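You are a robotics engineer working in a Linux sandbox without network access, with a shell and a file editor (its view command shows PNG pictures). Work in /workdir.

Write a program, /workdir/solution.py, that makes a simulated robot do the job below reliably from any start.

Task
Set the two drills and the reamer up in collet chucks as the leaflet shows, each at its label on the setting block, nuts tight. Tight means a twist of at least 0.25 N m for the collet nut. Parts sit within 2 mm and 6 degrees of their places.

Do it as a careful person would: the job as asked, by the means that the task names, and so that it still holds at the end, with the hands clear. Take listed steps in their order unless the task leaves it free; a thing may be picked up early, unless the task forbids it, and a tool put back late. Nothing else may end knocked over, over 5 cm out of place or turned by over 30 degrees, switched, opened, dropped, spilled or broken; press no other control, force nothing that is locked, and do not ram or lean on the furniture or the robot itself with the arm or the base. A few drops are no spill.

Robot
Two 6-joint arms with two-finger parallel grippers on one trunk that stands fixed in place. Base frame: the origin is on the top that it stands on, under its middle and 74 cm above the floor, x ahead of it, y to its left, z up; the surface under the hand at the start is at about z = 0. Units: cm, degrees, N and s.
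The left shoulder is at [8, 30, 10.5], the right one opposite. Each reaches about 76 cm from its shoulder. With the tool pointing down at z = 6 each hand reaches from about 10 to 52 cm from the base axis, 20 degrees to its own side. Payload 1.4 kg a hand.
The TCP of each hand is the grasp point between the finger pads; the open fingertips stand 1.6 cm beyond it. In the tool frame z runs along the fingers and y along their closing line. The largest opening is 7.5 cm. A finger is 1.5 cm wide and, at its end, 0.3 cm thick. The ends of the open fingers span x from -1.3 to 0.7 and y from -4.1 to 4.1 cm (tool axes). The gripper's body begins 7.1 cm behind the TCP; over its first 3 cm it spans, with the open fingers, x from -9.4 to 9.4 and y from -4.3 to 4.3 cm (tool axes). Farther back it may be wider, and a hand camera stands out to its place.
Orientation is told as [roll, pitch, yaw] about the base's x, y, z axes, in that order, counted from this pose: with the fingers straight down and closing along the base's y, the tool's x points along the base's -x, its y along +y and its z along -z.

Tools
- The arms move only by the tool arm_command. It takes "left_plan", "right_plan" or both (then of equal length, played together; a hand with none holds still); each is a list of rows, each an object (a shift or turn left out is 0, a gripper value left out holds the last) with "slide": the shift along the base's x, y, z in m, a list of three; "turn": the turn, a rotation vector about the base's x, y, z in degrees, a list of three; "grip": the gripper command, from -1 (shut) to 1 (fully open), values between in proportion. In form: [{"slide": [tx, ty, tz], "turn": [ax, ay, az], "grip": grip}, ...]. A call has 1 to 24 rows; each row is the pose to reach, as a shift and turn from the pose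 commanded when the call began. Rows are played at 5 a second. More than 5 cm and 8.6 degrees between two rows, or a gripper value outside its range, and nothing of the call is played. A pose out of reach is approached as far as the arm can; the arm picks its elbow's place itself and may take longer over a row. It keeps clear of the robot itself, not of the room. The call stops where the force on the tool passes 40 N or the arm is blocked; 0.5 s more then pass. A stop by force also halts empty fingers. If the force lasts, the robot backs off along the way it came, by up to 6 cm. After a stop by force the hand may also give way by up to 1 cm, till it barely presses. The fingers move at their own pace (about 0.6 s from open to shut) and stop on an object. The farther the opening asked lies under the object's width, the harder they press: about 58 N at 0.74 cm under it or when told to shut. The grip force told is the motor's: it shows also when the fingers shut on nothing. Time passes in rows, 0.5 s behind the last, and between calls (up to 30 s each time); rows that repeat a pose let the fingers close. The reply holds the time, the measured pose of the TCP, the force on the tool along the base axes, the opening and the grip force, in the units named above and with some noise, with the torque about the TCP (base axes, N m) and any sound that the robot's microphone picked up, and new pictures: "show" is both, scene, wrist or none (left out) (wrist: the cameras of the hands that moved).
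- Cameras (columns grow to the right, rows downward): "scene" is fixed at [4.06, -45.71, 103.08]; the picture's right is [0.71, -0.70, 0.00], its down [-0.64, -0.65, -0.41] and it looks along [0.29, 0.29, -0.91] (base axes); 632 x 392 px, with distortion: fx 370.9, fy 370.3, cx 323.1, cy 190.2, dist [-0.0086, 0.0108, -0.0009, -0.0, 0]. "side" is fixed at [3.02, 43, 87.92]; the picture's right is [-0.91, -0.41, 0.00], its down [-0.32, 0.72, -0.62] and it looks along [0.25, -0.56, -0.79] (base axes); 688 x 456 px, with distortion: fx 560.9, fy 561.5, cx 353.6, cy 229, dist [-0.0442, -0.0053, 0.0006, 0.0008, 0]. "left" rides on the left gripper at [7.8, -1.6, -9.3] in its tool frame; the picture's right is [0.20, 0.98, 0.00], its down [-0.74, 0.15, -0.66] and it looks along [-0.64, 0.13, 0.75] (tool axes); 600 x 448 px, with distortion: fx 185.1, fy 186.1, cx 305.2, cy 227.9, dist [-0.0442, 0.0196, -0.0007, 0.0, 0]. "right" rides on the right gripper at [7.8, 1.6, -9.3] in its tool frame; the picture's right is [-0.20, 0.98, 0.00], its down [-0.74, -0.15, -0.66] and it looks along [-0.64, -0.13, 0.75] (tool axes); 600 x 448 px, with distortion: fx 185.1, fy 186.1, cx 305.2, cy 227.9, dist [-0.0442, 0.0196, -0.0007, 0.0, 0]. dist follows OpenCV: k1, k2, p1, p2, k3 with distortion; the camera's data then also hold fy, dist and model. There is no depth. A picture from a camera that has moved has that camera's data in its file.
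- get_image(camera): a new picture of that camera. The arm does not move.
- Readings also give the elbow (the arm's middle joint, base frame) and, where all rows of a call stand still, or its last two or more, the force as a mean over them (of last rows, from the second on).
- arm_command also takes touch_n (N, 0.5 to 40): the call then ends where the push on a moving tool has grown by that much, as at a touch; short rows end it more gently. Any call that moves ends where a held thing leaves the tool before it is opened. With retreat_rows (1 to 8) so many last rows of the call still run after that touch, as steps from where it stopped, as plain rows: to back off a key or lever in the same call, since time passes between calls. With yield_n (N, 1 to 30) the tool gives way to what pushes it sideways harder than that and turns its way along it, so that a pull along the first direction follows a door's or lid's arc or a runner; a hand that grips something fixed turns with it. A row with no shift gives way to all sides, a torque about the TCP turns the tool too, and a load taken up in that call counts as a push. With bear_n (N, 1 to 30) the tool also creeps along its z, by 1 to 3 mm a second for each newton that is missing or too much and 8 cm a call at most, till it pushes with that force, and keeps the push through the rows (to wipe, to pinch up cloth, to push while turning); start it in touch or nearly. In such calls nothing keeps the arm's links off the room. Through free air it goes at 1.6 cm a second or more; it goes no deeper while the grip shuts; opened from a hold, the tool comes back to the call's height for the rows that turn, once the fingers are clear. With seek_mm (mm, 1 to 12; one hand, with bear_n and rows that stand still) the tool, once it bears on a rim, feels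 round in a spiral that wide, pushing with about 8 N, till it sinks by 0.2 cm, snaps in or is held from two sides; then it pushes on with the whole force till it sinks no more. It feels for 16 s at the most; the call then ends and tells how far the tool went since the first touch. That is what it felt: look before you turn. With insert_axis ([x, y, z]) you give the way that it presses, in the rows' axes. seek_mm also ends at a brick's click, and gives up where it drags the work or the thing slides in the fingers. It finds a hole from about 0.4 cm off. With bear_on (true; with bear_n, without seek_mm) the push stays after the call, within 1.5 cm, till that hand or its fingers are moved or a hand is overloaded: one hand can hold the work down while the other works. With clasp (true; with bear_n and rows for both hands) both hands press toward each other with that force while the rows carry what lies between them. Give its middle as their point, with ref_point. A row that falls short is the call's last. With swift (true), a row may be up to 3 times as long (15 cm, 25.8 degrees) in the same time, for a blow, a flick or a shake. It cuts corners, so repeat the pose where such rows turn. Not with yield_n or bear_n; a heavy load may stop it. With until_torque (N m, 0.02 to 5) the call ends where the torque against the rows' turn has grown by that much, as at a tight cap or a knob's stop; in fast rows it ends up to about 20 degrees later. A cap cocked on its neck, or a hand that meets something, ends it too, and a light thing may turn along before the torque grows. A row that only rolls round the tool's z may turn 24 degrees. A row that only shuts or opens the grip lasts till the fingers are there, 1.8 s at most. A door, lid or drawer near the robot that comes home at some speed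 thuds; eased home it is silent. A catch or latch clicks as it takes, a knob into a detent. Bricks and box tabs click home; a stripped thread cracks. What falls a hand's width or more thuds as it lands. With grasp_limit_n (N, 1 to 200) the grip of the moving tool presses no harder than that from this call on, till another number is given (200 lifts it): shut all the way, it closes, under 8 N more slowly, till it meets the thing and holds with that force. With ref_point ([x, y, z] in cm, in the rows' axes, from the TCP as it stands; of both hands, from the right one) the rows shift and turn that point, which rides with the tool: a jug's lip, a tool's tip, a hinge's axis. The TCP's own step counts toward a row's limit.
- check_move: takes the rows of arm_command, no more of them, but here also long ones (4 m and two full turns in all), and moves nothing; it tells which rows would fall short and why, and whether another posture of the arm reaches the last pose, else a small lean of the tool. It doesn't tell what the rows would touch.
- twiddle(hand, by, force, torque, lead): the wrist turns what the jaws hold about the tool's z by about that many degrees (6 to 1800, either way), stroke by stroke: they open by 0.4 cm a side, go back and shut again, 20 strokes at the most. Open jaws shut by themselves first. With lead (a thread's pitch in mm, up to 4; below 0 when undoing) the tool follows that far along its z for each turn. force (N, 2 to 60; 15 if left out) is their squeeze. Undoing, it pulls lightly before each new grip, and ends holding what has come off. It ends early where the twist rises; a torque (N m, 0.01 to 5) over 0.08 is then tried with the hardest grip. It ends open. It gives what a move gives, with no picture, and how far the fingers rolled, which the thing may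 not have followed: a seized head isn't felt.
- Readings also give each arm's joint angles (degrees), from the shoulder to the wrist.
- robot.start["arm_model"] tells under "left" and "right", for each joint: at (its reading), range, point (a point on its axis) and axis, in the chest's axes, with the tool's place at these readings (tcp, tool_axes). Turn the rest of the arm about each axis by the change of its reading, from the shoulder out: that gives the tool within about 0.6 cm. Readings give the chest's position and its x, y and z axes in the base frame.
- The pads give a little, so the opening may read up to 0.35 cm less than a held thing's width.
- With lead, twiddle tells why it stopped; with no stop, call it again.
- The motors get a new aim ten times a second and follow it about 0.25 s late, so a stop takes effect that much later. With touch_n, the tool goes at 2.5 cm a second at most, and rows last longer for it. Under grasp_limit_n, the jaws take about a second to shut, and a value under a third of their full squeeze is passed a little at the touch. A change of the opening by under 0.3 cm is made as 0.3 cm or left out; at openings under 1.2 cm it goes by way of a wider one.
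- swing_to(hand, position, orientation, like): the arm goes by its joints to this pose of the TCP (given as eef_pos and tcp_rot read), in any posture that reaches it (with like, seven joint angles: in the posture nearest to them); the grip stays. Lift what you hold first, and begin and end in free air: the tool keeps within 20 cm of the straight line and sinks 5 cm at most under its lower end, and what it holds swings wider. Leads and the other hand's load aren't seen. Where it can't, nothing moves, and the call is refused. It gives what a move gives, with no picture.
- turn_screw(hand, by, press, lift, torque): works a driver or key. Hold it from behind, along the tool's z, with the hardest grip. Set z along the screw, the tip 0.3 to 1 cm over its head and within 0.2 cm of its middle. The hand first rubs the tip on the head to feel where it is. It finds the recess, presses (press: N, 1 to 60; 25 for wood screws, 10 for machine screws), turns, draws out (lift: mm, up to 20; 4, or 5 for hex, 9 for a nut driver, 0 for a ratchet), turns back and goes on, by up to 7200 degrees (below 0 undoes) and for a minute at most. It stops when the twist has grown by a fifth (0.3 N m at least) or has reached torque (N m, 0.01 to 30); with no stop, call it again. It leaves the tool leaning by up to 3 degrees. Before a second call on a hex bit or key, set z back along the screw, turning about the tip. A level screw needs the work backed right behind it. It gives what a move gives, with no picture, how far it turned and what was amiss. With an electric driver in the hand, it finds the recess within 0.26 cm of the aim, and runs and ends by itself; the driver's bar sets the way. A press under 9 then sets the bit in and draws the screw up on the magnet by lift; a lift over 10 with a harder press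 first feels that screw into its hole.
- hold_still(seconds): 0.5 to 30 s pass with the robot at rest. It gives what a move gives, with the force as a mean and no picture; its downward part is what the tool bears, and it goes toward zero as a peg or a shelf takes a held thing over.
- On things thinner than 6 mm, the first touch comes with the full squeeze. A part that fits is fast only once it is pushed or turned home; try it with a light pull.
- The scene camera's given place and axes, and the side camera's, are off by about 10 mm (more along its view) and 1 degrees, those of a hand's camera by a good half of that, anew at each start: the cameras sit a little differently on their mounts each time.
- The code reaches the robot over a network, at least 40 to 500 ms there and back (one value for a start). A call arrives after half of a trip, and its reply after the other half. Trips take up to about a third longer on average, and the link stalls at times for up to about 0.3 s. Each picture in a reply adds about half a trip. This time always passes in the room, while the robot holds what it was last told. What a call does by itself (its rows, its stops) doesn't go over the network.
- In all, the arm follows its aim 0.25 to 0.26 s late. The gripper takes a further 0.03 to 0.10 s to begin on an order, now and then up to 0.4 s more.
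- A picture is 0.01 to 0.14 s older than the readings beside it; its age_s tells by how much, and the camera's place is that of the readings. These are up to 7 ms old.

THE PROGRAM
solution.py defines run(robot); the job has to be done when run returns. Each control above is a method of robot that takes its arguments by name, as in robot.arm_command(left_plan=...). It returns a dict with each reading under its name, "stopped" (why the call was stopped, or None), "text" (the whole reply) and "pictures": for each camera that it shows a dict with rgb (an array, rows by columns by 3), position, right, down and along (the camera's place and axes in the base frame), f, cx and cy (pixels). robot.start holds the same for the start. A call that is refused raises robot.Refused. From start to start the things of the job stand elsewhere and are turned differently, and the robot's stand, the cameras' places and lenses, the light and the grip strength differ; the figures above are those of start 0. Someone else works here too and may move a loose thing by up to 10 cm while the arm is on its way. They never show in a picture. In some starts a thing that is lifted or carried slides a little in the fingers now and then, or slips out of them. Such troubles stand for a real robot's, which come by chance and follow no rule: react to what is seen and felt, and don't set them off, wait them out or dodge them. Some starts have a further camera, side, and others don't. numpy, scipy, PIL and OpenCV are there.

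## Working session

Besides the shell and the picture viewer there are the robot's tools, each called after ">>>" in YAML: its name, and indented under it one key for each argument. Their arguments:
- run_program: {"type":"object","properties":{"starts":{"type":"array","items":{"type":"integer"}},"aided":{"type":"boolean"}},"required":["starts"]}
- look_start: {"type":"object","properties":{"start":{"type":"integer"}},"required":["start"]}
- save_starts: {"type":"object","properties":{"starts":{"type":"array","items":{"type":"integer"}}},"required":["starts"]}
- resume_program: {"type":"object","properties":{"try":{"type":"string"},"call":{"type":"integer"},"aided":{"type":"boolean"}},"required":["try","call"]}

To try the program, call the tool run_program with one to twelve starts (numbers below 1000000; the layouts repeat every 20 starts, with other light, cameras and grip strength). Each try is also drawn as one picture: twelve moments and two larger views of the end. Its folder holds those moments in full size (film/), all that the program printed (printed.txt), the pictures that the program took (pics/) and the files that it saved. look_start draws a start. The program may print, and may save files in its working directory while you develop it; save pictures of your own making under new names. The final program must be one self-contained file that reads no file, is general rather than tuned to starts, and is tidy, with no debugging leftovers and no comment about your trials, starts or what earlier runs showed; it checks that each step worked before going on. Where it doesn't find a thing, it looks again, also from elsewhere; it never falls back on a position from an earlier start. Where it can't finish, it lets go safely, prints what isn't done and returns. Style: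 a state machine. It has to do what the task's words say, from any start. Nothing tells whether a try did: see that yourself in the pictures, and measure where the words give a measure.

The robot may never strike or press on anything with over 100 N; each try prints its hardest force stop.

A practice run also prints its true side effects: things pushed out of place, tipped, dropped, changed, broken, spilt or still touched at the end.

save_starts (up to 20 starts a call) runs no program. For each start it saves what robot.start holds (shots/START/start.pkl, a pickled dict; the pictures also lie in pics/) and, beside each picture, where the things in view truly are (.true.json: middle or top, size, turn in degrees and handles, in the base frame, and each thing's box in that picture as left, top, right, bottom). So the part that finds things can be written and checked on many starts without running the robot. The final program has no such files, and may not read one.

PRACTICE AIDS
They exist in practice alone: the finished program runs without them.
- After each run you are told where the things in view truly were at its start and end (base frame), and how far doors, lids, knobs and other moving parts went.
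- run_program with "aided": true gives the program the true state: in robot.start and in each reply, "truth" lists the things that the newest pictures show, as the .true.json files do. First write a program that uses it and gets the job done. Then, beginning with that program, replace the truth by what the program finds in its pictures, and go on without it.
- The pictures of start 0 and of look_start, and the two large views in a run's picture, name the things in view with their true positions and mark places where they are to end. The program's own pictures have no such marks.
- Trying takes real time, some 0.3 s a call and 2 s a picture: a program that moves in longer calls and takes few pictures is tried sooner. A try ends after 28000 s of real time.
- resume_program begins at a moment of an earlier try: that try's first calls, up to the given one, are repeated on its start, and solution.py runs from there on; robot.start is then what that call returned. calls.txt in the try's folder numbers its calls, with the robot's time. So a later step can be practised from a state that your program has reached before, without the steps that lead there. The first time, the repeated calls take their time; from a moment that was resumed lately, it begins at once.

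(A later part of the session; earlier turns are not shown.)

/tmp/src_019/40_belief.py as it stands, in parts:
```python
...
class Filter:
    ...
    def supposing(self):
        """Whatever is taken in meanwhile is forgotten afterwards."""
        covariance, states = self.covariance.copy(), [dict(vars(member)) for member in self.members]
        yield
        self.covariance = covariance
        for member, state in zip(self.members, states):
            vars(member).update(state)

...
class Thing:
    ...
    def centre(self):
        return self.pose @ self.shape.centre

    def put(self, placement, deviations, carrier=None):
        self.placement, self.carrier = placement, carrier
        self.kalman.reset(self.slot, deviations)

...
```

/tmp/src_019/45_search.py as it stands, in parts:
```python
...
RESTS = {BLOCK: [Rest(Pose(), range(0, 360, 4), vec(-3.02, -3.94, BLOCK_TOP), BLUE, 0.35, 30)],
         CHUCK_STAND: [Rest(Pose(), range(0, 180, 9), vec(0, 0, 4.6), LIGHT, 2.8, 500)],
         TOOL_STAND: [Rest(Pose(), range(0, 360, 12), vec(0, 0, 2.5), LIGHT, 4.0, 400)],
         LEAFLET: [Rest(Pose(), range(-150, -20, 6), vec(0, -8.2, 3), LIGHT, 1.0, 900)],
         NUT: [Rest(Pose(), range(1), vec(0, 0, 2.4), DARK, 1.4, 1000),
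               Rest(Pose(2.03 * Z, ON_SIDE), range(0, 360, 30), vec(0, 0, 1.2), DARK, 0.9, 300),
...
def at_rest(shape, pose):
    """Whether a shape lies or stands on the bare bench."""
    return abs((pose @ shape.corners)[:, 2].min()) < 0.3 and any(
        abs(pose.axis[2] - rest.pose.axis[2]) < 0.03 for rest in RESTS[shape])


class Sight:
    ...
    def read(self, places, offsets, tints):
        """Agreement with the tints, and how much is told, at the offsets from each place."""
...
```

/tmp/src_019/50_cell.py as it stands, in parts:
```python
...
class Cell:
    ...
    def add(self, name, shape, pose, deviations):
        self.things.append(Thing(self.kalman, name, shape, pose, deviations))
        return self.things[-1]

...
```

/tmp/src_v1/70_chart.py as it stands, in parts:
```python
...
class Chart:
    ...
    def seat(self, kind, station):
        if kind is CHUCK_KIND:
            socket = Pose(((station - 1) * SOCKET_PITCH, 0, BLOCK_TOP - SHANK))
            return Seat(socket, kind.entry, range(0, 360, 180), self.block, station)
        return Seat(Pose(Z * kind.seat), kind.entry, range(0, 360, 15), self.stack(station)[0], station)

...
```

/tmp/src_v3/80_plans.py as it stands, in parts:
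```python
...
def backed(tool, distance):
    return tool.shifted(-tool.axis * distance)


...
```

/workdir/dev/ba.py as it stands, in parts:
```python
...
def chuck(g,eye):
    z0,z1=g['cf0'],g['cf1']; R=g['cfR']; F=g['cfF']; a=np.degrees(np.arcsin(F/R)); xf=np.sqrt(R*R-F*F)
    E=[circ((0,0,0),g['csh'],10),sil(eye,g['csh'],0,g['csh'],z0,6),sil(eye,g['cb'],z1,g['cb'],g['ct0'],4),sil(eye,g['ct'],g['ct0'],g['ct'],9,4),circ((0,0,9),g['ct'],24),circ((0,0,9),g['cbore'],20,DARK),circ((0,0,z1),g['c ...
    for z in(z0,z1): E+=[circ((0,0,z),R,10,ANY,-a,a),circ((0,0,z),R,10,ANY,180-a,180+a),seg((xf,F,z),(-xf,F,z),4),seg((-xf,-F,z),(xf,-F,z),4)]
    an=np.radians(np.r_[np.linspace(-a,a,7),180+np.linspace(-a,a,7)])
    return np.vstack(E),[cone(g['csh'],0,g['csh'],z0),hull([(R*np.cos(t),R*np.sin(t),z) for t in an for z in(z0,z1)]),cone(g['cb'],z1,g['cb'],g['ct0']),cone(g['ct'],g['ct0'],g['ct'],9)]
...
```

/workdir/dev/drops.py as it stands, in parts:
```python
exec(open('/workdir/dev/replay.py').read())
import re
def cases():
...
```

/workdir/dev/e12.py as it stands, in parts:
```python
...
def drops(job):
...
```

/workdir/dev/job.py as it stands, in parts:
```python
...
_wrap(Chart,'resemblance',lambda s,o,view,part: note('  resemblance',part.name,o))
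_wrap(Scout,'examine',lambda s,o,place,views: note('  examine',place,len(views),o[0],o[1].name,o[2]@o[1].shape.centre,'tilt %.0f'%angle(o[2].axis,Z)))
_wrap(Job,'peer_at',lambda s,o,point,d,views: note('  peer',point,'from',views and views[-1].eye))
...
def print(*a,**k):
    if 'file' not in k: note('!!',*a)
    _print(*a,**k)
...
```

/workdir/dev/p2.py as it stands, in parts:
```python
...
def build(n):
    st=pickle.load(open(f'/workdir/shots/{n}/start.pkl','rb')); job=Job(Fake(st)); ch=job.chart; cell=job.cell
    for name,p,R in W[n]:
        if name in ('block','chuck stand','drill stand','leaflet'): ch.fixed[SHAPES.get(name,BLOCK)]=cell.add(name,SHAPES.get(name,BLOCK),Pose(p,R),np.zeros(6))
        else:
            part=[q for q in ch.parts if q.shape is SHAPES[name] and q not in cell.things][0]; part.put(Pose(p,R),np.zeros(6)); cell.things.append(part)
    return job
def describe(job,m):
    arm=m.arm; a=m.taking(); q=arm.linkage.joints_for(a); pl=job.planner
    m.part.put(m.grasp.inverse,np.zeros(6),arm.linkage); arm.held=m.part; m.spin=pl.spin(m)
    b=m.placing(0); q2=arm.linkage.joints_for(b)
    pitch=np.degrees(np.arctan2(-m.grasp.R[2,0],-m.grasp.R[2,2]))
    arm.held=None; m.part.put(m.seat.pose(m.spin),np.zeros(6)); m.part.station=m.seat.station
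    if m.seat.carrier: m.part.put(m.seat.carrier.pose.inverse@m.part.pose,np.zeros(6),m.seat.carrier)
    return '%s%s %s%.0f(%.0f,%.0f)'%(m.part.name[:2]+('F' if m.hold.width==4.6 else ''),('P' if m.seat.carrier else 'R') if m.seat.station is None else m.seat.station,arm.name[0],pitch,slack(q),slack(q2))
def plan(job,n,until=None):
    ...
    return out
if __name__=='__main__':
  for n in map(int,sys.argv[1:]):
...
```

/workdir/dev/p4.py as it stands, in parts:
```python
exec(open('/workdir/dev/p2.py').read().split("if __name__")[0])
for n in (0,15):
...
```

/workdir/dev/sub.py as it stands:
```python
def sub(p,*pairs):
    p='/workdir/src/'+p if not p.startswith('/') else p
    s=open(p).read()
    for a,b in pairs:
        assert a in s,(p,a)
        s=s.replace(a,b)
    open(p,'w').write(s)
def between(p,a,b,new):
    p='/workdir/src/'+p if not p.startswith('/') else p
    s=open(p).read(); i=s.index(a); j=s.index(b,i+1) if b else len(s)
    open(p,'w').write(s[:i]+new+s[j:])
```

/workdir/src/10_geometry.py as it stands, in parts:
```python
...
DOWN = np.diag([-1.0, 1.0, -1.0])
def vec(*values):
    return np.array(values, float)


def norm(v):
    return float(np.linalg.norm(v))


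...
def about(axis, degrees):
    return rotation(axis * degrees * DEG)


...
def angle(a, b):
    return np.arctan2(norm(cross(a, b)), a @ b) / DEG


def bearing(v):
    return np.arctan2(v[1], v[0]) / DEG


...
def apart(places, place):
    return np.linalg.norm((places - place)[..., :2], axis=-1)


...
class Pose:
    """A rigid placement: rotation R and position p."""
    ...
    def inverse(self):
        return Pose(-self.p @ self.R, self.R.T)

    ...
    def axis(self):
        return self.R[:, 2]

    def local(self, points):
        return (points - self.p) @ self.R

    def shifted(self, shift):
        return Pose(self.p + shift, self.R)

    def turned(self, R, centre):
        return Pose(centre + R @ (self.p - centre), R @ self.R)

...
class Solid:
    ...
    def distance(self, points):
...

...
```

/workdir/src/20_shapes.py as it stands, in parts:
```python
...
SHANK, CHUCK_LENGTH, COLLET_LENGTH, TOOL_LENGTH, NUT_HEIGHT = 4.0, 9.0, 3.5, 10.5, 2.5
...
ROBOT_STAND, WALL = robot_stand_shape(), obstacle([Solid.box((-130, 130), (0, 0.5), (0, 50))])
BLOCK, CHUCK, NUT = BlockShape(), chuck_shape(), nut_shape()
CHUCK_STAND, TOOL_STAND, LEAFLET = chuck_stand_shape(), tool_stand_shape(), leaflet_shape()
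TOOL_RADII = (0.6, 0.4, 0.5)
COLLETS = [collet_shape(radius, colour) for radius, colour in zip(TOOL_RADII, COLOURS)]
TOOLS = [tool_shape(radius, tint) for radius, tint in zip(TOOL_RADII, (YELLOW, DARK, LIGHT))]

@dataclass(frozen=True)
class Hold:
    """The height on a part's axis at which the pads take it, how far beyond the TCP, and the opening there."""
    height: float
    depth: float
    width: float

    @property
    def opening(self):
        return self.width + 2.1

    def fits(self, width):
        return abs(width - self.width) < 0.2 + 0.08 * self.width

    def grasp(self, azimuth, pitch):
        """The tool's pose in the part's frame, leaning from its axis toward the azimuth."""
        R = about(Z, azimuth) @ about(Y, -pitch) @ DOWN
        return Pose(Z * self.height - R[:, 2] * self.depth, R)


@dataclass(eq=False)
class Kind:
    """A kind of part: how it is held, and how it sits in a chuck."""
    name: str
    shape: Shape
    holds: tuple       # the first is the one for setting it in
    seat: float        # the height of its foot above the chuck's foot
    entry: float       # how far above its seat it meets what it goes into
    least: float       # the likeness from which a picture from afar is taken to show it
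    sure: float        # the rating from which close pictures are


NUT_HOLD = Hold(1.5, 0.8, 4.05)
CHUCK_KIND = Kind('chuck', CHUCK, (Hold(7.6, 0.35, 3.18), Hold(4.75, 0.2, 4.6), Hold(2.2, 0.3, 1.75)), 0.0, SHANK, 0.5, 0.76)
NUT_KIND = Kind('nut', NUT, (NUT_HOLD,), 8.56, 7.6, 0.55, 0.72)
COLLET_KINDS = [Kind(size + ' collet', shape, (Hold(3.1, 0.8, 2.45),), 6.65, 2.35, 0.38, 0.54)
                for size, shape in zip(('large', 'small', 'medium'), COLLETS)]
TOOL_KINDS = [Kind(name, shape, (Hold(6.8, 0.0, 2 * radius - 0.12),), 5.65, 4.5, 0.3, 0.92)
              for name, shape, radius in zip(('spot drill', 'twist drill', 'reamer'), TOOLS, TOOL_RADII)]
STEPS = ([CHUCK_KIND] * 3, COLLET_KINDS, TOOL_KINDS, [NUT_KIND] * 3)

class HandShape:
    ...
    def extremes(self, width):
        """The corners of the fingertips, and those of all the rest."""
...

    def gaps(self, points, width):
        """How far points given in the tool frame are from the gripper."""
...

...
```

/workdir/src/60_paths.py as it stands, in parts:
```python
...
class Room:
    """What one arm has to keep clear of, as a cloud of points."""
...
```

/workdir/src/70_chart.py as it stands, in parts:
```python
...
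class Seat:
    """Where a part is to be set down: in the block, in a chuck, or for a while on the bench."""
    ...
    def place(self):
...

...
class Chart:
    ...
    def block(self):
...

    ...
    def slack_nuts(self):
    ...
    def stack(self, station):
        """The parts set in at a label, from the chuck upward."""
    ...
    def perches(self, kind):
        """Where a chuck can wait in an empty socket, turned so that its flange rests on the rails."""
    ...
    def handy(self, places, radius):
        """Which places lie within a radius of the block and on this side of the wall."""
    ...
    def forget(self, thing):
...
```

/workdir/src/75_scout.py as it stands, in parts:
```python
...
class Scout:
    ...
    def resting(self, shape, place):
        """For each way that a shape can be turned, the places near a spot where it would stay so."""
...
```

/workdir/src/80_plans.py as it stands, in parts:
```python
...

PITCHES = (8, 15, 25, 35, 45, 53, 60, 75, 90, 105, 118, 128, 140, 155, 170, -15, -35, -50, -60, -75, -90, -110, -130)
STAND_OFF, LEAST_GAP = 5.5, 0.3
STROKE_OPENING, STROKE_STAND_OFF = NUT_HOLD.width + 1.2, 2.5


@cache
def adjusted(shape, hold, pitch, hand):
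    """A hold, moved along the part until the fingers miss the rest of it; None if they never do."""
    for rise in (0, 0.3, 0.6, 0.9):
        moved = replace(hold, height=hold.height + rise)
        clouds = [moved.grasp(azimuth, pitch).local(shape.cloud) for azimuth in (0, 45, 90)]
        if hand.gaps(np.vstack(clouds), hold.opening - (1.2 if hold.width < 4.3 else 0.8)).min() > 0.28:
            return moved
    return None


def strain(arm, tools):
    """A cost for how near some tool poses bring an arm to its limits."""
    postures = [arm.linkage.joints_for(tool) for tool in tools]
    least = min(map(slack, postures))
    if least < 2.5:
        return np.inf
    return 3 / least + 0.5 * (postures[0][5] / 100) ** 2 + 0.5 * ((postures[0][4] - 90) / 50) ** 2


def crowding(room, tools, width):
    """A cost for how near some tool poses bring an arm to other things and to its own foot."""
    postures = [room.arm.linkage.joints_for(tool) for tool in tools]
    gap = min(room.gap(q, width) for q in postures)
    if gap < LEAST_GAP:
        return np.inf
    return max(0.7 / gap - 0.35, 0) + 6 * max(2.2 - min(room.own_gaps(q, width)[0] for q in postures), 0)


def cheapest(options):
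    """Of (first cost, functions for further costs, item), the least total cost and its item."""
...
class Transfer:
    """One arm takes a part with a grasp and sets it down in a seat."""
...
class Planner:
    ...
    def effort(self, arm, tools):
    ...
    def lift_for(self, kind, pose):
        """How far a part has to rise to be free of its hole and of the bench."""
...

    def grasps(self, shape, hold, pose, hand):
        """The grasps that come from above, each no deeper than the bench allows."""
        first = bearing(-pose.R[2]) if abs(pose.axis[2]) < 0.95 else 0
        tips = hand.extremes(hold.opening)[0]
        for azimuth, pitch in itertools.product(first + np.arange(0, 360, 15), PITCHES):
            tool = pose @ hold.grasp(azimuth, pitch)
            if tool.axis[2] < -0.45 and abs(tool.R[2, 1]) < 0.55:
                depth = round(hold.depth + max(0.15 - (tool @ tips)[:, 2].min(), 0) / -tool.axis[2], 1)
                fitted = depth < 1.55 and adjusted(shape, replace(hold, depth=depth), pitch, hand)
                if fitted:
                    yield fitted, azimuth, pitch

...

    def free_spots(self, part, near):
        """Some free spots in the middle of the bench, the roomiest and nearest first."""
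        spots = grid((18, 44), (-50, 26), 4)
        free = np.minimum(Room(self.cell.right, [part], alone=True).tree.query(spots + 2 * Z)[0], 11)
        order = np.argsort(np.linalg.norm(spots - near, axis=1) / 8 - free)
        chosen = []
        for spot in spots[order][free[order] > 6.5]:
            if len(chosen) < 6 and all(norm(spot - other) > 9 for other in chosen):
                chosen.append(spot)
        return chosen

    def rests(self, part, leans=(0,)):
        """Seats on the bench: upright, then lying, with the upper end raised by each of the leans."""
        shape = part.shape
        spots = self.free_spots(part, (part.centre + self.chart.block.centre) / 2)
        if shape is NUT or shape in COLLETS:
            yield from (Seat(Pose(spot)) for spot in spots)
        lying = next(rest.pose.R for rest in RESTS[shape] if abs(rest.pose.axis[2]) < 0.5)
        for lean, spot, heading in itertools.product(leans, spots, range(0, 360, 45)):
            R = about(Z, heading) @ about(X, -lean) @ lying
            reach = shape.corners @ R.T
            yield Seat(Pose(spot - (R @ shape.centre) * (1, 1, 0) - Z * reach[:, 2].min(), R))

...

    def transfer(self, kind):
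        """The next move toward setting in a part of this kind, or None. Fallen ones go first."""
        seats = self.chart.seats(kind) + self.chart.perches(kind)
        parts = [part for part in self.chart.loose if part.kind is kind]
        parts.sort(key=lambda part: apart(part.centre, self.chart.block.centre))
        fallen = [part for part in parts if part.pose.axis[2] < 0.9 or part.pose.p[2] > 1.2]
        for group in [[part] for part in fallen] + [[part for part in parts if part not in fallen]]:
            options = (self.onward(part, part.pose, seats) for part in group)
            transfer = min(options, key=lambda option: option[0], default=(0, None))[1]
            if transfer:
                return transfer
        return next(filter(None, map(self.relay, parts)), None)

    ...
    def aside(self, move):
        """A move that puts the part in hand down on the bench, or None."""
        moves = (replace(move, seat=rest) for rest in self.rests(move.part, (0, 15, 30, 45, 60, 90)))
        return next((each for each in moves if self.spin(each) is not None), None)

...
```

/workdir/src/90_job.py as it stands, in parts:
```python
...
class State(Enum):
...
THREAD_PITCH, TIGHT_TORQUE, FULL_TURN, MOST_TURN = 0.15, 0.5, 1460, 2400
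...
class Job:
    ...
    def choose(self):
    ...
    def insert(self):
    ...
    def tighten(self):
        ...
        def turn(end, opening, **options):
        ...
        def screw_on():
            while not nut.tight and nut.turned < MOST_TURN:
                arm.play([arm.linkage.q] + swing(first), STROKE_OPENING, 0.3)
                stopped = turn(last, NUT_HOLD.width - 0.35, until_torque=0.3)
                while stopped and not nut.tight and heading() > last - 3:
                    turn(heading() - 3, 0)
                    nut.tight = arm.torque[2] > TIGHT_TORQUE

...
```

```bash
cd /workdir && python3 - <<'E'
import sys; sys.path.insert(0,'/workdir/dev')
from sub import *
sub('90_job.py',("                stopped = turn(last, NUT_HOLD.width - 0.35, until_torque=0.3)\n",
"                squeeze = 0.35 if nut.turned < FULL_TURN + 150 else 0.8\n                stopped = turn(last, NUT_HOLD.width - squeeze, until_torque=0.3)\n"))
E
cat > dev/x.py <<'E'
exec(open('/workdir/dev/drops.py').read())
for c in cases(): print(c['run'][9:],c['name'],c['frm'],c['c'],c['yaw'],c['tilt'],'d=%.0f'%apart(c['c'],c['frm']))
E
python3 dev/x.py
```

```text
3 nut [ 31.76 -11.19  17.5 ] [32.2  0.4  1.3] 68.0 0.0 d=12
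3 spot drill [ 43.62 -47.44  20.99] [ 39.5 -43.4   0.6] 58.0 90.0 d=6
3 small collet [ 26.82 -49.76  10.16] [ 30.7 -61.4   1.1] 92.0 81.0 d=12
3 twist drill [ 41.45 -40.85  14.32] [ 38.2 -33.7   0.4] -156.0 90.0 d=8
3 nut [ 26.19 -18.48  12.81] [ 16.  -18.8   1.3] 69.0 180.0 d=10
3 reamer [ 41.52 -55.55  12.03] [ 44.7 -50.6   3.9] -28.0 90.0 d=6
3 large collet [ 28.99 -46.47   9.41] [ 36.2 -44.5   1.8] -152.0 180.0 d=7
3 medium collet [ 28.76 -39.55  12.37] [ 31.  -39.5   5.9] 148.0 81.0 d=2
3 chuck [35.69 -5.48 15.01] [35.3 -5.7  9.1] 122.0 0.0 d=0
6 nut [19.59 -5.46  7.24] [19.8 -5.5  1.3] -170.0 0.0 d=0
6 spot drill [ 42.05 -46.37  20.21] [ 35.1 -48.5   0.6] 157.0 90.0 d=7
6 small collet [ 22.59 -61.42   8.85] [ 29.9 -80.2   1.1] -21.0 81.0 d=20
6 twist drill [ 35.6  -31.32  16.8 ] [ 35.5 -30.9   5.3] -102.0 0.0 d=0
6 nut [ 31.85 -23.28  16.54] [ 15.8 -24.8   1.3] -138.0 0.0 d=16
6 reamer [ 38.98 -45.12  14.61] [ 38.7 -44.3   6.9] -107.0 0.0 d=1
6 large collet [ 36.91 -37.64  11.32] [ 52.1 -34.3   1.1] -94.0 81.0 d=16
6 nut [37.64 -8.51 17.64] [37.6 -9.   1.3] -33.0 0.0 d=0
6 medium collet [ 23.82 -34.25   9.59] [ 19.2 -27.4   1.1] -100.0 81.0 d=8
6 chuck [ 35.51 -15.54  12.67] [ 53.6 -17.4   2.1] 158.0 90.0 d=18
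12 nut [29.76 -1.94 15.7 ] [31.8 48.1  2.1] 89.0 90.0 d=50
12 spot drill [ 44.13 -28.28  13.25] [ 44.2 -27.9   5.3] -29.0 0.0 d=0
12 small collet [ 33.11 -22.08  16.7 ] [ 30.2 -20.5   6.6] 164.0 180.0 d=3
12 twist drill [ 37.37 -31.47  11.04] [ 35.2 -24.3   0.4] -4.0 90.0 d=7
12 nut [20.57 -3.79  7.46] [20.6 -3.7  1.3] 114.0 0.0 d=0
12 reamer [ 33.34 -28.31  16.7 ] [ 22.1 -28.5   3.1] -105.0 121.0 d=11
12 nut [ 32.18 -24.79  20.11] [ 22.6 -21.5   2.1] 122.0 90.0 d=10
12 medium collet [ 26.02 -37.53   8.4 ] [ 10.5 -41.2   1.1] 132.0 81.0 d=16
12 chuck [35.41 -3.62 15.46] [61.3 -0.1  2.4] 161.0 90.0 d=26
14 spot drill [ 41.9  -16.99  14.09] [ 41.2 -20.7   0.6] -58.0 90.0 d=4
14 small collet [ 29.4  -32.91  10.05] [ 26.5 -39.4   1.1] 62.0 81.0 d=7
14 twist drill [ 36.81 -19.04  13.28] [ 41.9 -15.9   0.4] 97.0 90.0 d=6
14 nut [34.26 -2.48 19.91] [33.7 -2.6  6.8] 106.0 0.0 d=1
14 reamer [ 34.58 -20.9   15.5 ] [ 45.9 -20.8   1.3] 56.0 99.0 d=11
14 large collet [ 37.01 -16.04  12.24] [ 36.7 -13.3   1.1] -170.0 81.0 d=3
14 medium collet [ 22.85 -27.44   8.03] [ 23.4 -20.5   1.8] -32.0 180.0 d=7
14 chuck [40.25  7.75 14.43] [40.6  7.6  5.1] -105.0 0.0 d=0
18 nut [31.52 20.18 11.77] [31.8 19.5  1.3] 7.0 0.0 d=1
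18 spot drill [ 45.6  -27.44  13.78] [ 50.1 -27.    0.6] -83.0 90.0 d=5
18 small collet [ 35.36 -25.96  12.07] [ 35.8 -26.2   1.8] 73.0 0.0 d=1
18 twist drill [ 40.1  -30.17  12.15] [ 42.9 -23.5   0.4] -160.0 90.0 d=7
18 nut [22.8   7.6   6.52] [23.   7.5  1.3] 99.0 0.0 d=0
18 reamer [ 43.19 -39.56  11.21] [ 37.1 -28.    0.5] 174.0 90.0 d=13
18 large collet [ 33.86 -32.12  10.34] [ 48.1 -28.9   1.1] -55.0 81.0 d=15
18 nut [ 22.46 -13.37  10.35] [ 22.5 -13.9   1.3] -42.0 0.0 d=1
18 medium collet [ 28.89 -26.44  12.31] [ 30.1 -26.3   5.9] 103.0 112.0 d=1
18 chuck [51.76 17.84 14.99] [46.8 27.3  2.1] 87.0 90.0 d=11
19 nut [29.68  9.9  12.23] [35.6 21.3  1.3] -150.0 180.0 d=13
19 spot drill [ 47.03 -37.66  20.53] [ 43.8 -30.1   0.6] -86.0 90.0 d=8
19 small collet [ 20.5  -45.05   5.67] [ 20.9 -42.4   1.1] -41.0 81.0 d=3
19 twist drill [ 39.46 -25.47  14.94] [ 39.1 -25.2   5.3] -59.0 0.0 d=0
19 nut [ 26.26 -11.71  12.78] [ 8.8 -9.7  1.3] -56.0 180.0 d=18
19 reamer [ 43.06 -37.94  13.61] [ 40.6 -32.    0.5] 63.0 90.0 d=6
19 large collet [ 42.18 -32.72  11.67] [ 50.6 -28.8   1.1] 86.0 81.0 d=9
19 nut [37.24 -1.57 16.57] [34.5 -1.5  2.1] 23.0 90.0 d=3
19 medium collet [ 27.65 -27.95  13.52] [ 24.1 -27.    1.1] -92.0 81.0 d=4
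19 chuck [30.96 -9.49 13.75] [ 11.9 -10.4   2.4] 43.0 70.0 d=19
```

```bash
cd /workdir && cat > dev/p5.py <<'E'
# random drops: can the planner bring the part home?
exec(open('/workdir/dev/p2.py').read().split("if __name__")[0])
def world(n):
    job=build(n); ch=job.chart
    job.cell.add('wall',WALL,Pose(ch.fixed[LEAFLET].pose@vec(0,9.65,0),ch.block.pose.R),np.zeros(6)); return job
def drop(job,part,a,b,rng):
    while True:
        at=a+(b-a)*max(rng.uniform(-0.5,1.1),0); place=(at+about(Z,rng.uniform(0,360))@X*rng.exponential(8))*(1,1,0)
        if place[0]<3 or not job.chart.handy(place,90): continue
        opts=[(R,ps) for R,ps in job.scout.resting(part.shape,place)]
        flat=[o for o in opts if at_rest(part.shape,Pose(o[1][0],o[0]))]
        if part.shape is NUT: w=[{1:8,0:0.12,-1:3}[round(o[0][2,2])] for o in flat]
        elif part.shape in COLLETS: w=[{1:3,0:1,-1:5}[round(o[0][2,2])] for o in flat]
        else: w=[1 if abs(o[0][2,2])<.5 else 0 for o in flat]
        R,ps=flat[rng.choice(len(flat),p=np.array(w)/sum(w))] if rng.random()<0.93 or len(opts)==len(flat) else opts[rng.integers(len(flat),len(opts))]
        pose=Pose(ps[rng.integers(len(ps))],R)
        if part.shape in TOOLS and at_rest(part.shape,pose) and rng.random()<.5: pose=pose.turned(about(Z,180),pose@part.shape.centre)
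        pts=pose@part.shape.cloud
        if min(s.distance(t.pose.local(pts)).min() for t in job.cell.things for s in t.shape.solids)>-0.12 and job.chart.handy(pts,99).all(): return pose
def trials(n,seed):
    job=world(n); rng=np.random.default_rng(seed*100+n); ch=job.chart
    while True:
        s=job.choose()
        if s is State.FINISH: return
        if s is State.TIGHTEN: ch.slack_nuts[0].tight=True; continue
        m=job.move; part=m.part; was=part.pose
        if m.seat.station is not None:
            ch.forget(part); pose=drop(job,part,was.p,m.seat.place,rng)
            with job.cell.kalman.supposing():
                part.put(pose,np.zeros(6)); job.cell.things.append(part)
                others=[p for p in ch.loose if p.kind is part.kind and p is not part]
                for p in others: p.kind=None
                yield job,part,pose
                for p in others: p.kind=part.kind
            part.put(was,np.zeros(6))
        describe(job,m)
def home(job,part):
    out=[]
    for i in range(4):
        job.move=m=job.planner.transfer(part.kind)
        if not m: return out+['FAIL']
        out.append(describe(job,m))
        if part.station is not None: return out
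    return out+['FAIL']
if __name__=='__main__':
  seed=int(sys.argv[1])
  for n in map(int,sys.argv[2:]):
    for i,(job,part,pose) in enumerate(trials(n,seed)):
        t0=time.time(); pts=pose@part.shape.cloud
        near=min((min(s.distance(t.pose.local(pts)).min() for s in t.shape.solids),t.name) for t in job.cell.things if t is not part)
        c=part.centre; out=home(job,part)
        print(n,i,part.name,c,'tilt %.0f'%angle(pose.axis,Z),'near %.1f %s'%near,'%.0fs'%(time.time()-t0),' '.join(out),flush=True)
E
(python3 dev/p5.py 0 0 1 2 3 4 5 6 7 8 9 > /tmp/a.txt 2>&1 &  python3 dev/p5.py 0 10 11 12 13 14 15 16 17 18 19 > /tmp/b.txt 2>&1; wait); cat /tmp/a.txt /tmp/b.txt > /tmp/c.txt; wc -l /tmp/c.txt; grep -v ' [a-z][a-z][012] [lr][-0-9]*([0-9,]*)$' /tmp/c.txt
```

```text
56 /tmp/c.txt
Traceback (most recent call last):
  File "/workdir/dev/p5.py", line 48, in <module>
    for i,(job,part,pose) in enumerate(trials(n,seed)):
                             ~~~~~~~~~^^^^^^^^^^^^^^^^
  File "/workdir/dev/p5.py", line 21, in trials
    job=world(n); rng=np.random.default_rng(seed*100+n); ch=job.chart
  File "/workdir/dev/p5.py", line 5, in world
    job.cell.add('wall',WALL,Pose(ch.fixed[LEAFLET].pose@vec(0,9.65,0),ch.block.pose.R),np.zeros(6)); return job
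                                  ~~~~~~~~^^^^^^^^^
KeyError: <__main__.Shape object at 0x7fbf47a247c0>
10 0 chuck [ 37.04 -15.27   2.38] tilt 70 near 0.2 block 64s FAIL
11 3 medium collet [  9.19 -36.61   2.9 ] tilt 13 near 0.0 stand 17s FAIL
11 5 large collet [ 20.53 -51.4    1.75] tilt 180 near 10.0 stand 4s FAIL
11 6 reamer [ 45.67 -41.5    0.5 ] tilt 90 near 1.5 drill stand 9s FAIL
11 8 spot drill [ 42.3  -54.06   0.6 ] tilt 90 near 0.0 drill stand 6s FAIL
12 7 twist drill [ 39.85 -22.37   0.4 ] tilt 90 near 0.4 block 4s FAIL
12 8 spot drill [ 47.15 -44.56   4.  ] tilt 90 near -0.0 drill stand 13s FAIL
12 10 nut [ 34.6  -13.12   6.82] tilt 11 near -0.0 block 31s FAIL
Traceback (most recent call last):
  File "/workdir/dev/p5.py", line 48, in <module>
    for i,(job,part,pose) in enumerate(trials(n,seed)):
                             ~~~~~~~~~^^^^^^^^^^^^^^^^
  File "/workdir/dev/p5.py", line 21, in trials
    job=world(n); rng=np.random.default_rng(seed*100+n); ch=job.chart
  File "/workdir/dev/p5.py", line 5, in world
    job.cell.add('wall',WALL,Pose(ch.fixed[LEAFLET].pose@vec(0,9.65,0),ch.block.pose.R),np.zeros(6)); return job
                                  ~~~~~~~~^^^^^^^^^
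KeyError: <__main__.Shape object at 0x7f678c9147c0>
```

```bash
cd /workdir && python3 - <<'E'
import sys; sys.path.insert(0,'/workdir/dev')
from sub import *
sub('/workdir/dev/p5.py',("    job=build(n); ch=job.chart\n","""    job=build(n); ch=job.chart
    if LEAFLET not in ch.fixed:
        o=build(10).chart; ch.fixed[LEAFLET]=job.cell.add('leaflet',LEAFLET,ch.block.pose@o.block.pose.inverse@o.fixed[LEAFLET].pose,np.zeros(6))
"""))
E
(python3 dev/p5.py 0 0 1 2 3 4 5 6 7 8 9 > /tmp/a.txt 2>&1 &  python3 dev/p5.py 0 10 11 12 13 14 15 16 17 18 19 > /tmp/b.txt 2>&1; wait); cat /tmp/a.txt /tmp/b.txt > /tmp/c.txt; wc -l /tmp/c.txt; grep -v ' [a-z][a-z][012] [lr][-0-9]*([0-9,]*)$' /tmp/c.txt
```

```text
Still running in the background as job /tmp/bash_jobs.1000/9efed22c4889 (pid 6873).
```

```bash
cd /workdir && cat /tmp/a.txt /tmp/b.txt > /tmp/c.txt; wc -l /tmp/a.txt /tmp/b.txt; grep -v ' [a-z][a-z][012] [lr][-0-9]*([-0-9,]*)$' /tmp/c.txt | sed 's/  */ /g'; tail -n1 /tmp/a.txt /tmp/b.txt
```

```text
   85 /tmp/a.txt
  104 /tmp/b.txt
  189 total
0 5 large collet [25.93 -2.69 1.12] tilt 82 near 0.2 block 27s FAIL
0 6 reamer [ 36.77 -39.62 2.08] tilt 89 near 0.0 drill stand 33s FAIL
0 8 spot drill [ 35.29 -28.79 0.6 ] tilt 90 near 0.3 block 15s FAIL
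0 9 nut [ 47.06 -11.13 1.25] tilt 180 near 3.3 leaflet 12s FAIL
1 1 chuck [45.11 21.33 2.1 ] tilt 90 near 0.1 chuck stand 43s FAIL
1 6 reamer [ 41.54 -27.28 0.5 ] tilt 90 near 2.1 block 5s FAIL
1 7 twist drill [ 43.74 -33.49 3.8 ] tilt 51 near -0.1 drill stand 19s FAIL
1 8 spot drill [ 38.5 -30.47 0.6 ] tilt 90 near 1.3 block 7s FAIL
2 3 medium collet [ 50.93 -26.75 6.67] tilt 83 near 0.0 block 10s FAIL
2 4 small collet [ 83.44 -33.66 1.75] tilt 180 near 9.4 drill stand 3s FAIL
2 7 twist drill [ 60.41 -14.85 0.4 ] tilt 90 near 0.0 drill stand 2s FAIL
2 8 spot drill [ 68.32 -22.56 4.02] tilt 84 near -0.0 drill stand 5s FAIL
3 7 twist drill [ 36.64 -31.01 0.4 ] tilt 90 near 0.6 block 12s FAIL
3 10 nut [ 23.86 -28.45 1.53] tilt 171 near 0.1 block 23s FAIL
3 11 nut [ 17.97 -10.69 1.25] tilt 180 near 6.1 block 11s FAIL
4 6 reamer [ 39.33 -36.24 0.5 ] tilt 90 near 0.4 drill stand 4s FAIL
4 7 twist drill [ 39.88 -40.92 3.8 ] tilt 90 near 0.0 drill stand 8s FAIL
4 8 spot drill [ 53.06 -67.87 0.6 ] tilt 90 near 9.0 drill stand 2s FAIL
4 10 nut [21.61 3.6 1.25] tilt 180 near 4.9 block 12s FAIL
5 7 twist drill [ 23.64 -24.33 6.7 ] tilt 89 near -0.0 chuck 10s FAIL
5 8 spot drill [ 52.63 -70.1 0.6 ] tilt 90 near 10.3 wall 2s FAIL
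5 9 nut [20.06 -0.86 1.25] tilt 180 near 3.9 block 11s FAIL
5 11 nut [20.82 -5.72 1.53] tilt 171 near 0.6 block 32s FAIL
6 6 reamer [ 36.6 -48.38 2.05] tilt 88 near -0.0 drill stand 30s FAIL
6 8 spot drill [ 36.82 -59.7 3.7 ] tilt 90 near -0.0 drill stand 15s FAIL
6 10 nut [14.87 6.57 1.25] tilt 180 near 9.1 stand 10s FAIL
10 0 chuck [ 37.04 -15.27 2.38] tilt 70 near 0.2 block 63s FAIL
11 3 medium collet [ 9.19 -36.61 2.9 ] tilt 13 near 0.0 stand 16s FAIL
11 5 large collet [ 20.53 -51.4 1.75] tilt 180 near 10.0 stand 4s FAIL
11 6 reamer [ 45.67 -41.5 0.5 ] tilt 90 near 1.5 drill stand 8s FAIL
11 8 spot drill [ 42.3 -54.06 0.6 ] tilt 90 near 0.0 drill stand 6s FAIL
12 7 twist drill [ 39.85 -22.37 0.4 ] tilt 90 near 0.4 block 5s FAIL
12 8 spot drill [ 47.15 -44.56 4. ] tilt 90 near -0.0 drill stand 13s FAIL
12 10 nut [ 34.6 -13.12 6.82] tilt 11 near -0.0 block 32s FAIL
13 4 small collet [ 26.79 -28.08 6.69] tilt 171 near -0.0 block 10s FAIL
13 5 large collet [ 35.6 -27.2 1.94] tilt 169 near 0.2 block 7s FAIL
13 7 twist drill [ 50.67 -72.79 0.4 ] tilt 90 near 11.4 drill stand 2s FAIL
14 4 small collet [ 29.11 -12.58 7.39] tilt 173 near 0.0 block 12s FAIL
14 6 reamer [ 32.95 -35.97 2.03] tilt 90 near 0.0 drill stand 19s FAIL
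15 3 medium collet [ 24.3 -24.06 1.96] tilt 167 near 0.5 block 6s FAIL
15 6 reamer [ 18.19 -23.91 0.5 ] tilt 90 near 3.3 block 6s FAIL
15 10 nut [ 14.54 -19.34 1.25] tilt 180 near 2.5 stand 12s FAIL
16 2 chuck [45.39 18.06 2.38] tilt 70 near 0.4 chuck stand 36s FAIL
16 3 medium collet [ 24.74 -21.7 1.94] tilt 169 near 0.1 block 8s FAIL
16 5 large collet [34.81 8.68 1.12] tilt 82 near 0.2 block 28s FAIL
16 6 reamer [ 29.19 -18.06 9.55] tilt 90 near 0.1 chuck 11s FAIL
16 7 twist drill [ 28.31 -13.13 5.99] tilt 90 near -0.0 block 16s FAIL
17 3 medium collet [ 13.94 -30.58 1.12] tilt 82 near 1.4 stand 13s FAIL
17 5 large collet [ 23.77 -35.97 1.87] tilt 173 near 0.4 block 4s FAIL
17 6 reamer [ 15.45 -38.47 0.5 ] tilt 90 near 0.3 stand 6s FAIL
17 9 nut [ 7.06 -2.56 1.59] tilt 169 near 0.6 stand 28s FAIL
18 3 medium collet [ 18.36 -28.71 1.12] tilt 82 near 5.8 block 22s FAIL
18 6 reamer [ 31.74 -32.8 1.67] tilt 90 near 0.0 block 20s FAIL
==> /tmp/a.txt <==
7 0 chuck [33.93 14.14  2.1 ] tilt 90 near 0.7 chuck 67s chFR l-110(14,27) ch0 l53(30,21)

==> /tmp/b.txt <==
18 7 twist drill [ 23.77 -35.65   0.4 ] tilt 90 near 0.3 block 0s tw1 r60(22,27)
```

```bash
cd /workdir && pkill -f p5.py; cp /tmp/c.txt /tmp/drop_base.txt; cat > /tmp/ed.py <<'E'
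import sys; sys.path.insert(0,'/workdir/dev')
from sub import *
between('20_shapes.py','@dataclass(frozen=True)\nclass Hold:','STEPS = ','''@dataclass(frozen=True)
class Hold:
    """How the pads take a part."""
    height: float      # where on its axis
    depth: float       # how far beyond the TCP that is
    width: float       # the opening there
    roll: float = 0.0  # a right angle for closing along the axis
    play: float = 2.1  # how much wider the fingers come

    @property
    def opening(self):
        return self.width + self.play

    def fits(self, width):
        return abs(width - self.width) < 0.2 + 0.08 * self.width

    def grasp(self, azimuth, pitch):
        """The tool's pose in the part's frame, leaning from its axis toward the azimuth."""
        R = about(Z, azimuth) @ about(Y, -pitch) @ about(Z, self.roll) @ DOWN
        return Pose(Z * self.height - R[:, 2] * self.depth, R)


@dataclass(eq=False)
class Kind:
    """A kind of part: how it is held, and how it sits in a chuck."""
    name: str
    shape: Shape
    holds: tuple       # the first is the one for setting it in
    seat: float        # the height of its foot above the chuck's foot
    entry: float       # how far above its seat it meets what it goes into
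    least: float       # the likeness from which a picture from afar is taken to show it
    sure: float        # the rating from which close pictures are


NUT_HOLD = Hold(1.5, 0.8, 4.05)
CHUCK_HOLDS = Hold(7.6, 0.35, 3.18), Hold(4.75, 0.2, 4.6), Hold(2.2, 0.3, 1.75)
COLLET_HOLDS = Hold(3.1, 0.8, 2.45), Hold(COLLET_LENGTH / 2, 0.8, COLLET_LENGTH, 90)
CHUCK_KIND = Kind('chuck', CHUCK, CHUCK_HOLDS, 0.0, SHANK, 0.5, 0.76)
NUT_KIND = Kind('nut', NUT, (NUT_HOLD, Hold(NUT_HEIGHT / 2, 1.5, NUT_HEIGHT, 90)), 8.56, 7.6, 0.55, 0.72)
COLLET_KINDS = [Kind(size + ' collet', shape, COLLET_HOLDS, 6.65, 2.35, 0.38, 0.54)
                for size, shape in zip(('large', 'small', 'medium'), COLLETS)]
TOOL_KINDS = [Kind(name, shape, tuple(Hold(height, 0.0, 2 * radius - 0.12) for height in (6.8, 4.0, 9.3, 1.2)),
                   5.65, 4.5, 0.3, 0.92)
              for name, shape, radius in zip(('spot drill', 'twist drill', 'reamer'), TOOLS, TOOL_RADII)]
''')
between('80_plans.py','PITCHES = ','def strain(','''PITCHES = (8, 15, 25, 35, 45, 53, 60, 75, 90, 105, 118, 128, 140, 155, 170,
           -15, -35, -50, -60, -75, -90, -110, -130, -142, -155)
STAND_OFF, LEAST_GAP, TIGHT_GAP, TIGHT_PLAY = 5.5, 0.3, 0.08, 0.9
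STROKE_OPENING, STROKE_STAND_OFF = NUT_HOLD.width + 1.2, 2.5


@cache
def adjusted(shape, hold, pitch, hand):
    """A hold, moved along the part until the fingers miss the rest of it; None if they never do."""
    for rise in (0, 0.3, 0.6, 0.9):
        moved = replace(hold, height=hold.height + rise)
        clouds = [moved.grasp(azimuth, pitch).local(shape.cloud) for azimuth in (0, 45, 90)]
        if hand.gaps(np.vstack(clouds), hold.width + (0.9 if hold.width < 4.3 else 1.3)).min() > 0.28:
            return moved
    return None


def grasps(shape, hold, pose, hand):
    """The grasps that come from above, each no deeper than what the part rests on allows."""
    first = bearing(-pose.R[2]) if abs(pose.axis[2]) < 0.95 else 0
    tips, floor = hand.extremes(hold.opening)[0], max((pose @ shape.corners)[:, 2].min(), 0)
    for azimuth, pitch in itertools.product(first + np.arange(0, 360, 15), (90, -90) if hold.roll else PITCHES):
        tool = pose @ hold.grasp(azimuth, pitch)
        if tool.axis[2] < -0.45 and abs(tool.R[2, 1]) < 0.55:
            depth = round(hold.depth + max(floor + 0.15 - (tool @ tips)[:, 2].min(), 0) / -tool.axis[2], 1)
            fitted = depth < 1.55 and adjusted(shape, replace(hold, depth=depth), pitch, hand)
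            if fitted:
                yield fitted, azimuth, pitch


''')
sub('80_plans.py',("def crowding(room, tools, width):","def crowding(room, tools, width, least=LEAST_GAP):"),("    if gap < LEAST_GAP:","    if gap < least:"))
between('80_plans.py','    def grasps(self','    def free_spots(','''    def takings(self, part, pose, holds, least_gap=LEAST_GAP):
        """Ways to take a part: a first cost, a function for the cost of crowding, the arm, the hold and its angles."""
        lift, options = self.lift_for(part.kind, pose), []
        for arm in self.cell.arms:
            room = Room(arm, [part], alone=True)
            for hold, azimuth, pitch in (each for basic in holds for each in grasps(part.shape, basic, pose, arm.hand.shape)):
                tool = pose @ hold.grasp(azimuth, pitch)
                tools = [tool, backed(tool, 2.5), backed(tool, STAND_OFF), tool.shifted(Z * lift)]
                cost = self.effort(arm, tools) + abs(tool.R[2, 1]) * (pose.axis[2] < 0.9) + 2 * (hold.play == TIGHT_PLAY)
                cost += abs(hold.height - part.shape.centre[2]) / 4
                if cost < np.inf:
                    options.append((cost, cache(partial(crowding, room, tools, hold.opening, least_gap)), arm, hold, azimuth, pitch))
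        return options

    def placing(self, room, seat, grasp, hold):
        """The least cost of setting down a part that is grasped so, and the spin for it."""
        options = []
        for spin in seat.spins:
            low, high = (seat.pose(spin, lift) @ grasp for lift in (0, seat.entry + 1.5))
            tools = [low, high, backed(low, 3.5)]
            cost = self.effort(room.arm, tools) if low.axis[2] < 0.1 else np.inf
            options.append((cost, [partial(crowding, room, tools, hold.opening)], spin))
        return cheapest(options)

    def room_at(self, arm, part, seat):
        return Room(arm, [part, *self.chart.stack(seat.station)], alone=True)

    def direct(self, part, pose, seat, takings):
        """The least cost of bringing a part from a pose to a seat in one go, and the way to do it."""
        rooms, options = {arm: self.room_at(arm, part, seat) for arm in self.cell.arms}, []

        @cache
        def placing(arm, hold, azimuth, pitch):
            return self.placing(rooms[arm], seat, hold.grasp(azimuth, pitch), hold)[0]

        for cost, crowded, arm, hold, azimuth, pitch in takings:
            grasp = hold.grasp(azimuth, pitch)
            slant = abs(pitch - 10) if seat.carrier else angle(pose.R @ grasp.axis, -Z)
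            further = crowded, partial(placing, arm, hold, azimuth if len(seat.spins) < 3 else 0, pitch)
            options.append((cost + min(slant / 35, 1.5) ** 2, further[::-1 if seat.carrier else 1],
                            Transfer(arm, part, hold, grasp, seat, pose)))
        return cheapest(options)

''')
between('80_plans.py','    def rests(self','    def transfer(','''    def rests(self, part, leans):
        """Seats on the bench, each with the pose that the part then comes to: upright, or tipping over to lie."""
        shape = part.shape
        spots = self.free_spots(part, (part.centre + self.chart.block.centre) / 2)
        if shape is NUT or shape in COLLETS:
            yield from ((Seat(Pose(spot)), Pose(spot)) for spot in spots)
        lying = next(rest.pose.R for rest in RESTS[shape] if abs(rest.pose.axis[2]) < 0.5)
        for lean, spot, heading in itertools.product(leans, spots, range(0, 360, 45)):
            turns = [about(Z, heading) @ about(X, -degrees) @ lying for degrees in (lean, 0)]
            first, last = (Pose(spot - (R @ shape.centre) * (1, 1, 0) - Z * (shape.corners @ R[2]).min(), R) for R in turns)
            yield Seat(first), last

    def onward(self, part, pose, seats):
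        """The cheapest move from a pose into one of the seats; the earlier ones are preferred."""
        best, takings = (np.inf, None), self.takings(part, pose, part.kind.holds[:1])
        for rank, seat in enumerate(seats):
            extra = 1.2 * rank + 1.5 * (seat.station is None)
            taken = any(apart(other.pose.p, seat.place) < 2 for other in self.chart.loose if other is not part)
            if extra < best[0] and not taken:
                cost, transfer = self.direct(part, pose, seat, takings)
                best = min(best, (cost + extra, transfer), key=lambda option: option[0])
        return best

    def relay(self, part):
        """A first leg to a rest on the bench from which the part can be brought further, or at least turned over."""
        holds = [*part.kind.holds, *(replace(hold, play=TIGHT_PLAY) for hold in part.kind.holds)]
        takings = self.takings(part, part.pose, holds, TIGHT_GAP)
        seats = self.chart.perches(part.kind) or self.chart.seats(part.kind)
        inverted, best = part.pose.axis[2] < -0.7, (np.inf, None)
        for rest, pose in self.rests(part, (0, -12, -24) if inverted else (0,)):
            first, transfer = self.direct(part, part.pose, rest, takings)
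            if first < best[0]:
                second = self.onward(part, pose, seats)[0] + angle(rest.pose().axis, pose.axis) / 20
                best = min(best, (first + second, transfer), key=lambda option: option[0])
                if best[0] < 7 or second < 4:
                    break
        return best[1]

''')
sub('80_plans.py',("moves = (replace(move, seat=rest) for rest in self.rests(","moves = (replace(move, seat=rest) for rest, _ in self.rests("))
sub('/workdir/dev/p2.py',("    if m.seat.carrier: m.part.put","    if not m.seat.carrier and 0.01<abs(m.part.pose.axis[2])<0.9: m.part.put(min((p for s,p in job.planner.rests(m.part,(0,))),key=lambda p:norm(p.p-m.part.pose.p)+angle(p.axis,m.part.pose.axis)),np.zeros(6))\n    if m.seat.carrier: m.part.put"),
 ("('F' if m.hold.width==4.6 else '')","('' if m.seat.carrier else '[%.1f%s%s]'%(m.hold.height,'e'*(m.hold.roll>0),'t'*(m.hold.play<1)))"))
# keep the sampled poses fixed
sub('/workdir/dev/p5.py',("        t0=time.time(); pts","        if os.environ.get('ONLY') and '%d %d '%(n,i) not in [' '.join(l.split()[:2])+' ' for l in open(os.environ['ONLY']) if 'FAIL' in l]: continue\n        t0=time.time(); pts"))
E
python3 /tmp/ed.py; cat > dev/p5.sh <<'E'
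#!/bin/bash
cd /workdir; s=${1:-0}
(python3 dev/p5.py $s 0 1 2 3 4 5 6 7 8 9 > /tmp/a.txt 2>&1 &  python3 dev/p5.py $s 10 11 12 13 14 15 16 17 18 19 > /tmp/b.txt 2>&1; wait); cat /tmp/a.txt /tmp/b.txt | sed -e 's/  */ /g' -e 's/\[ /[/' > /tmp/c.txt
E
chmod +x dev/p5.sh; ONLY=/tmp/drop_base.txt dev/p5.sh; cat /tmp/c.txt
```

```text
0 5 large collet [25.93 -2.69 1.12] tilt 82 near 0.2 block 3s la[1.8e]R l45(48,25) la0 r-60(25,14)
0 6 reamer [36.77 -39.62 2.08] tilt 89 near 0.0 drill stand 4s re[9.3t]R r90(45,31) re2 r53(28,33)
0 8 spot drill [35.29 -28.79 0.6 ] tilt 90 near 0.3 block 2s sp[1.2]R r-90(37,38) sp0 r60(31,32)
0 9 nut [47.06 -11.13 1.25] tilt 180 near 3.3 leaflet 13s nu[1.5]R r-142(40,26) nu2 r60(31,24)
1 1 chuck [45.11 21.33 2.1 ] tilt 90 near 0.1 chuck stand 12s ch[2.2t]R l128(20,17) ch1 r53(23,27)
1 6 reamer [41.54 -27.28 0.5 ] tilt 90 near 2.1 block 2s re[4.0]R r-90(27,38) re2 r53(28,33)
1 7 twist drill [43.74 -33.49 3.8 ] tilt 51 near -0.1 drill stand 60s tw[1.2]R r90(30,38) tw1 r75(23,12)
1 8 spot drill [38.5 -30.47 0.6 ] tilt 90 near 1.3 block 2s sp[4.0]R r-90(32,38) sp0 r60(31,32)
2 3 medium collet [50.93 -26.75 6.67] tilt 83 near 0.0 block 1s me[1.8e]R r-45(24,7) me2 r75(28,28)
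2 4 small collet [83.44 -33.66 1.75] tilt 180 near 9.4 drill stand 1s FAIL
2 7 twist drill [60.41 -14.85 0.4 ] tilt 90 near 0.0 drill stand 1s FAIL
2 8 spot drill [68.32 -22.56 4.02] tilt 84 near -0.0 drill stand 4s FAIL
3 7 twist drill [36.64 -31.01 0.4 ] tilt 90 near 0.6 block 11s tw[1.2]R r-90(34,37) tw1 r53(30,32)
3 10 nut [23.86 -28.45 1.53] tilt 171 near 0.1 block 5s nu[1.5]R r-142(16,30) nu1 r60(18,22)
3 11 nut [17.97 -10.69 1.25] tilt 180 near 6.1 block 11s nu[1.5]R l140(32,49) nu0 l90(23,25)
4 6 reamer [39.33 -36.24 0.5 ] tilt 90 near 0.4 drill stand 2s re[9.3]R r90(26,38) re2 r53(21,33)
4 7 twist drill [39.88 -40.92 3.8 ] tilt 90 near 0.0 drill stand 1s tw[6.8]R r105(37,42) tw1 r75(24,12)
4 8 spot drill [53.06 -67.87 0.6 ] tilt 90 near 9.0 drill stand 1s sp[1.2]R r118(12,20) sp0 r53(21,40)
4 10 nut [21.61 3.6 1.25] tilt 180 near 4.9 block 15s nu[1.5]R l-142(30,16) nu1 l53(35,29)
5 7 twist drill [23.64 -24.33 6.7 ] tilt 89 near -0.0 chuck 8s tw[9.3t]R r75(26,33) tw1 r53(25,33)
5 8 spot drill [52.63 -70.1 0.6 ] tilt 90 near 10.3 wall 1s FAIL
5 9 nut [20.06 -0.86 1.25] tilt 180 near 3.9 block 55s nu[1.5]R r-142(33,19) nu2 r53(22,28)
5 11 nut [20.82 -5.72 1.53] tilt 171 near 0.6 block 25s nu[1.5]R l140(29,28) nu0 l75(19,43)
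6 6 reamer [36.6 -48.38 2.05] tilt 88 near -0.0 drill stand 1s re[4.0]R r90(45,35) re2 r75(24,13)
6 8 spot drill [36.82 -59.7 3.7 ] tilt 90 near -0.0 drill stand 2s sp[1.2]R r-75(22,45) sp0 r53(30,34)
6 10 nut [14.87 6.57 1.25] tilt 180 near 9.1 stand 16s nu[1.5]R l140(26,33) nu1 l90(28,23)
10 0 chuck [37.04 -15.27 2.38] tilt 70 near 0.2 block 22s ch[7.6t]R r-60(17,29) ch1 l53(33,24)
11 3 medium collet [9.19 -36.61 2.9 ] tilt 13 near 0.0 stand 1s FAIL
11 5 large collet [20.53 -51.4 1.75] tilt 180 near 10.0 stand 9s FAIL
11 6 reamer [45.67 -41.5 0.5 ] tilt 90 near 1.5 drill stand 2s re[1.2]R r105(33,24) re2 r53(24,33)
Traceback (most recent call last):
 File "/workdir/dev/p5.py", line 54, in <module>
 c=part.centre; out=home(job,part)
 ~~~~^^^^^^^^^^
 File "/workdir/dev/p5.py", line 44, in home
 out.append(describe(job,m))
 ~~~~~~~~^^^^^^^
 File "<string>", line 13, in describe
 File "/workdir/src/80_plans.py", line 79, in placing
 return self.seat.pose(self.spin, lift) @ self.part.placement.inverse
 ~~~~~~~~~~~~~~^^^^^^^^^^^^^^^^^
 File "/workdir/src/70_chart.py", line 32, in pose
 return Pose(pose.p + Z * lift, pose.R @ about(Z, spin))
 ~~~~~^^^^^^^^^
 File "/workdir/src/10_geometry.py", line 52, in about
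 return rotation(axis * degrees * DEG)
 ~~~~~^~~~~~~~~
TypeError: unsupported operand type(s) for *: 'float' and 'NoneType'
```

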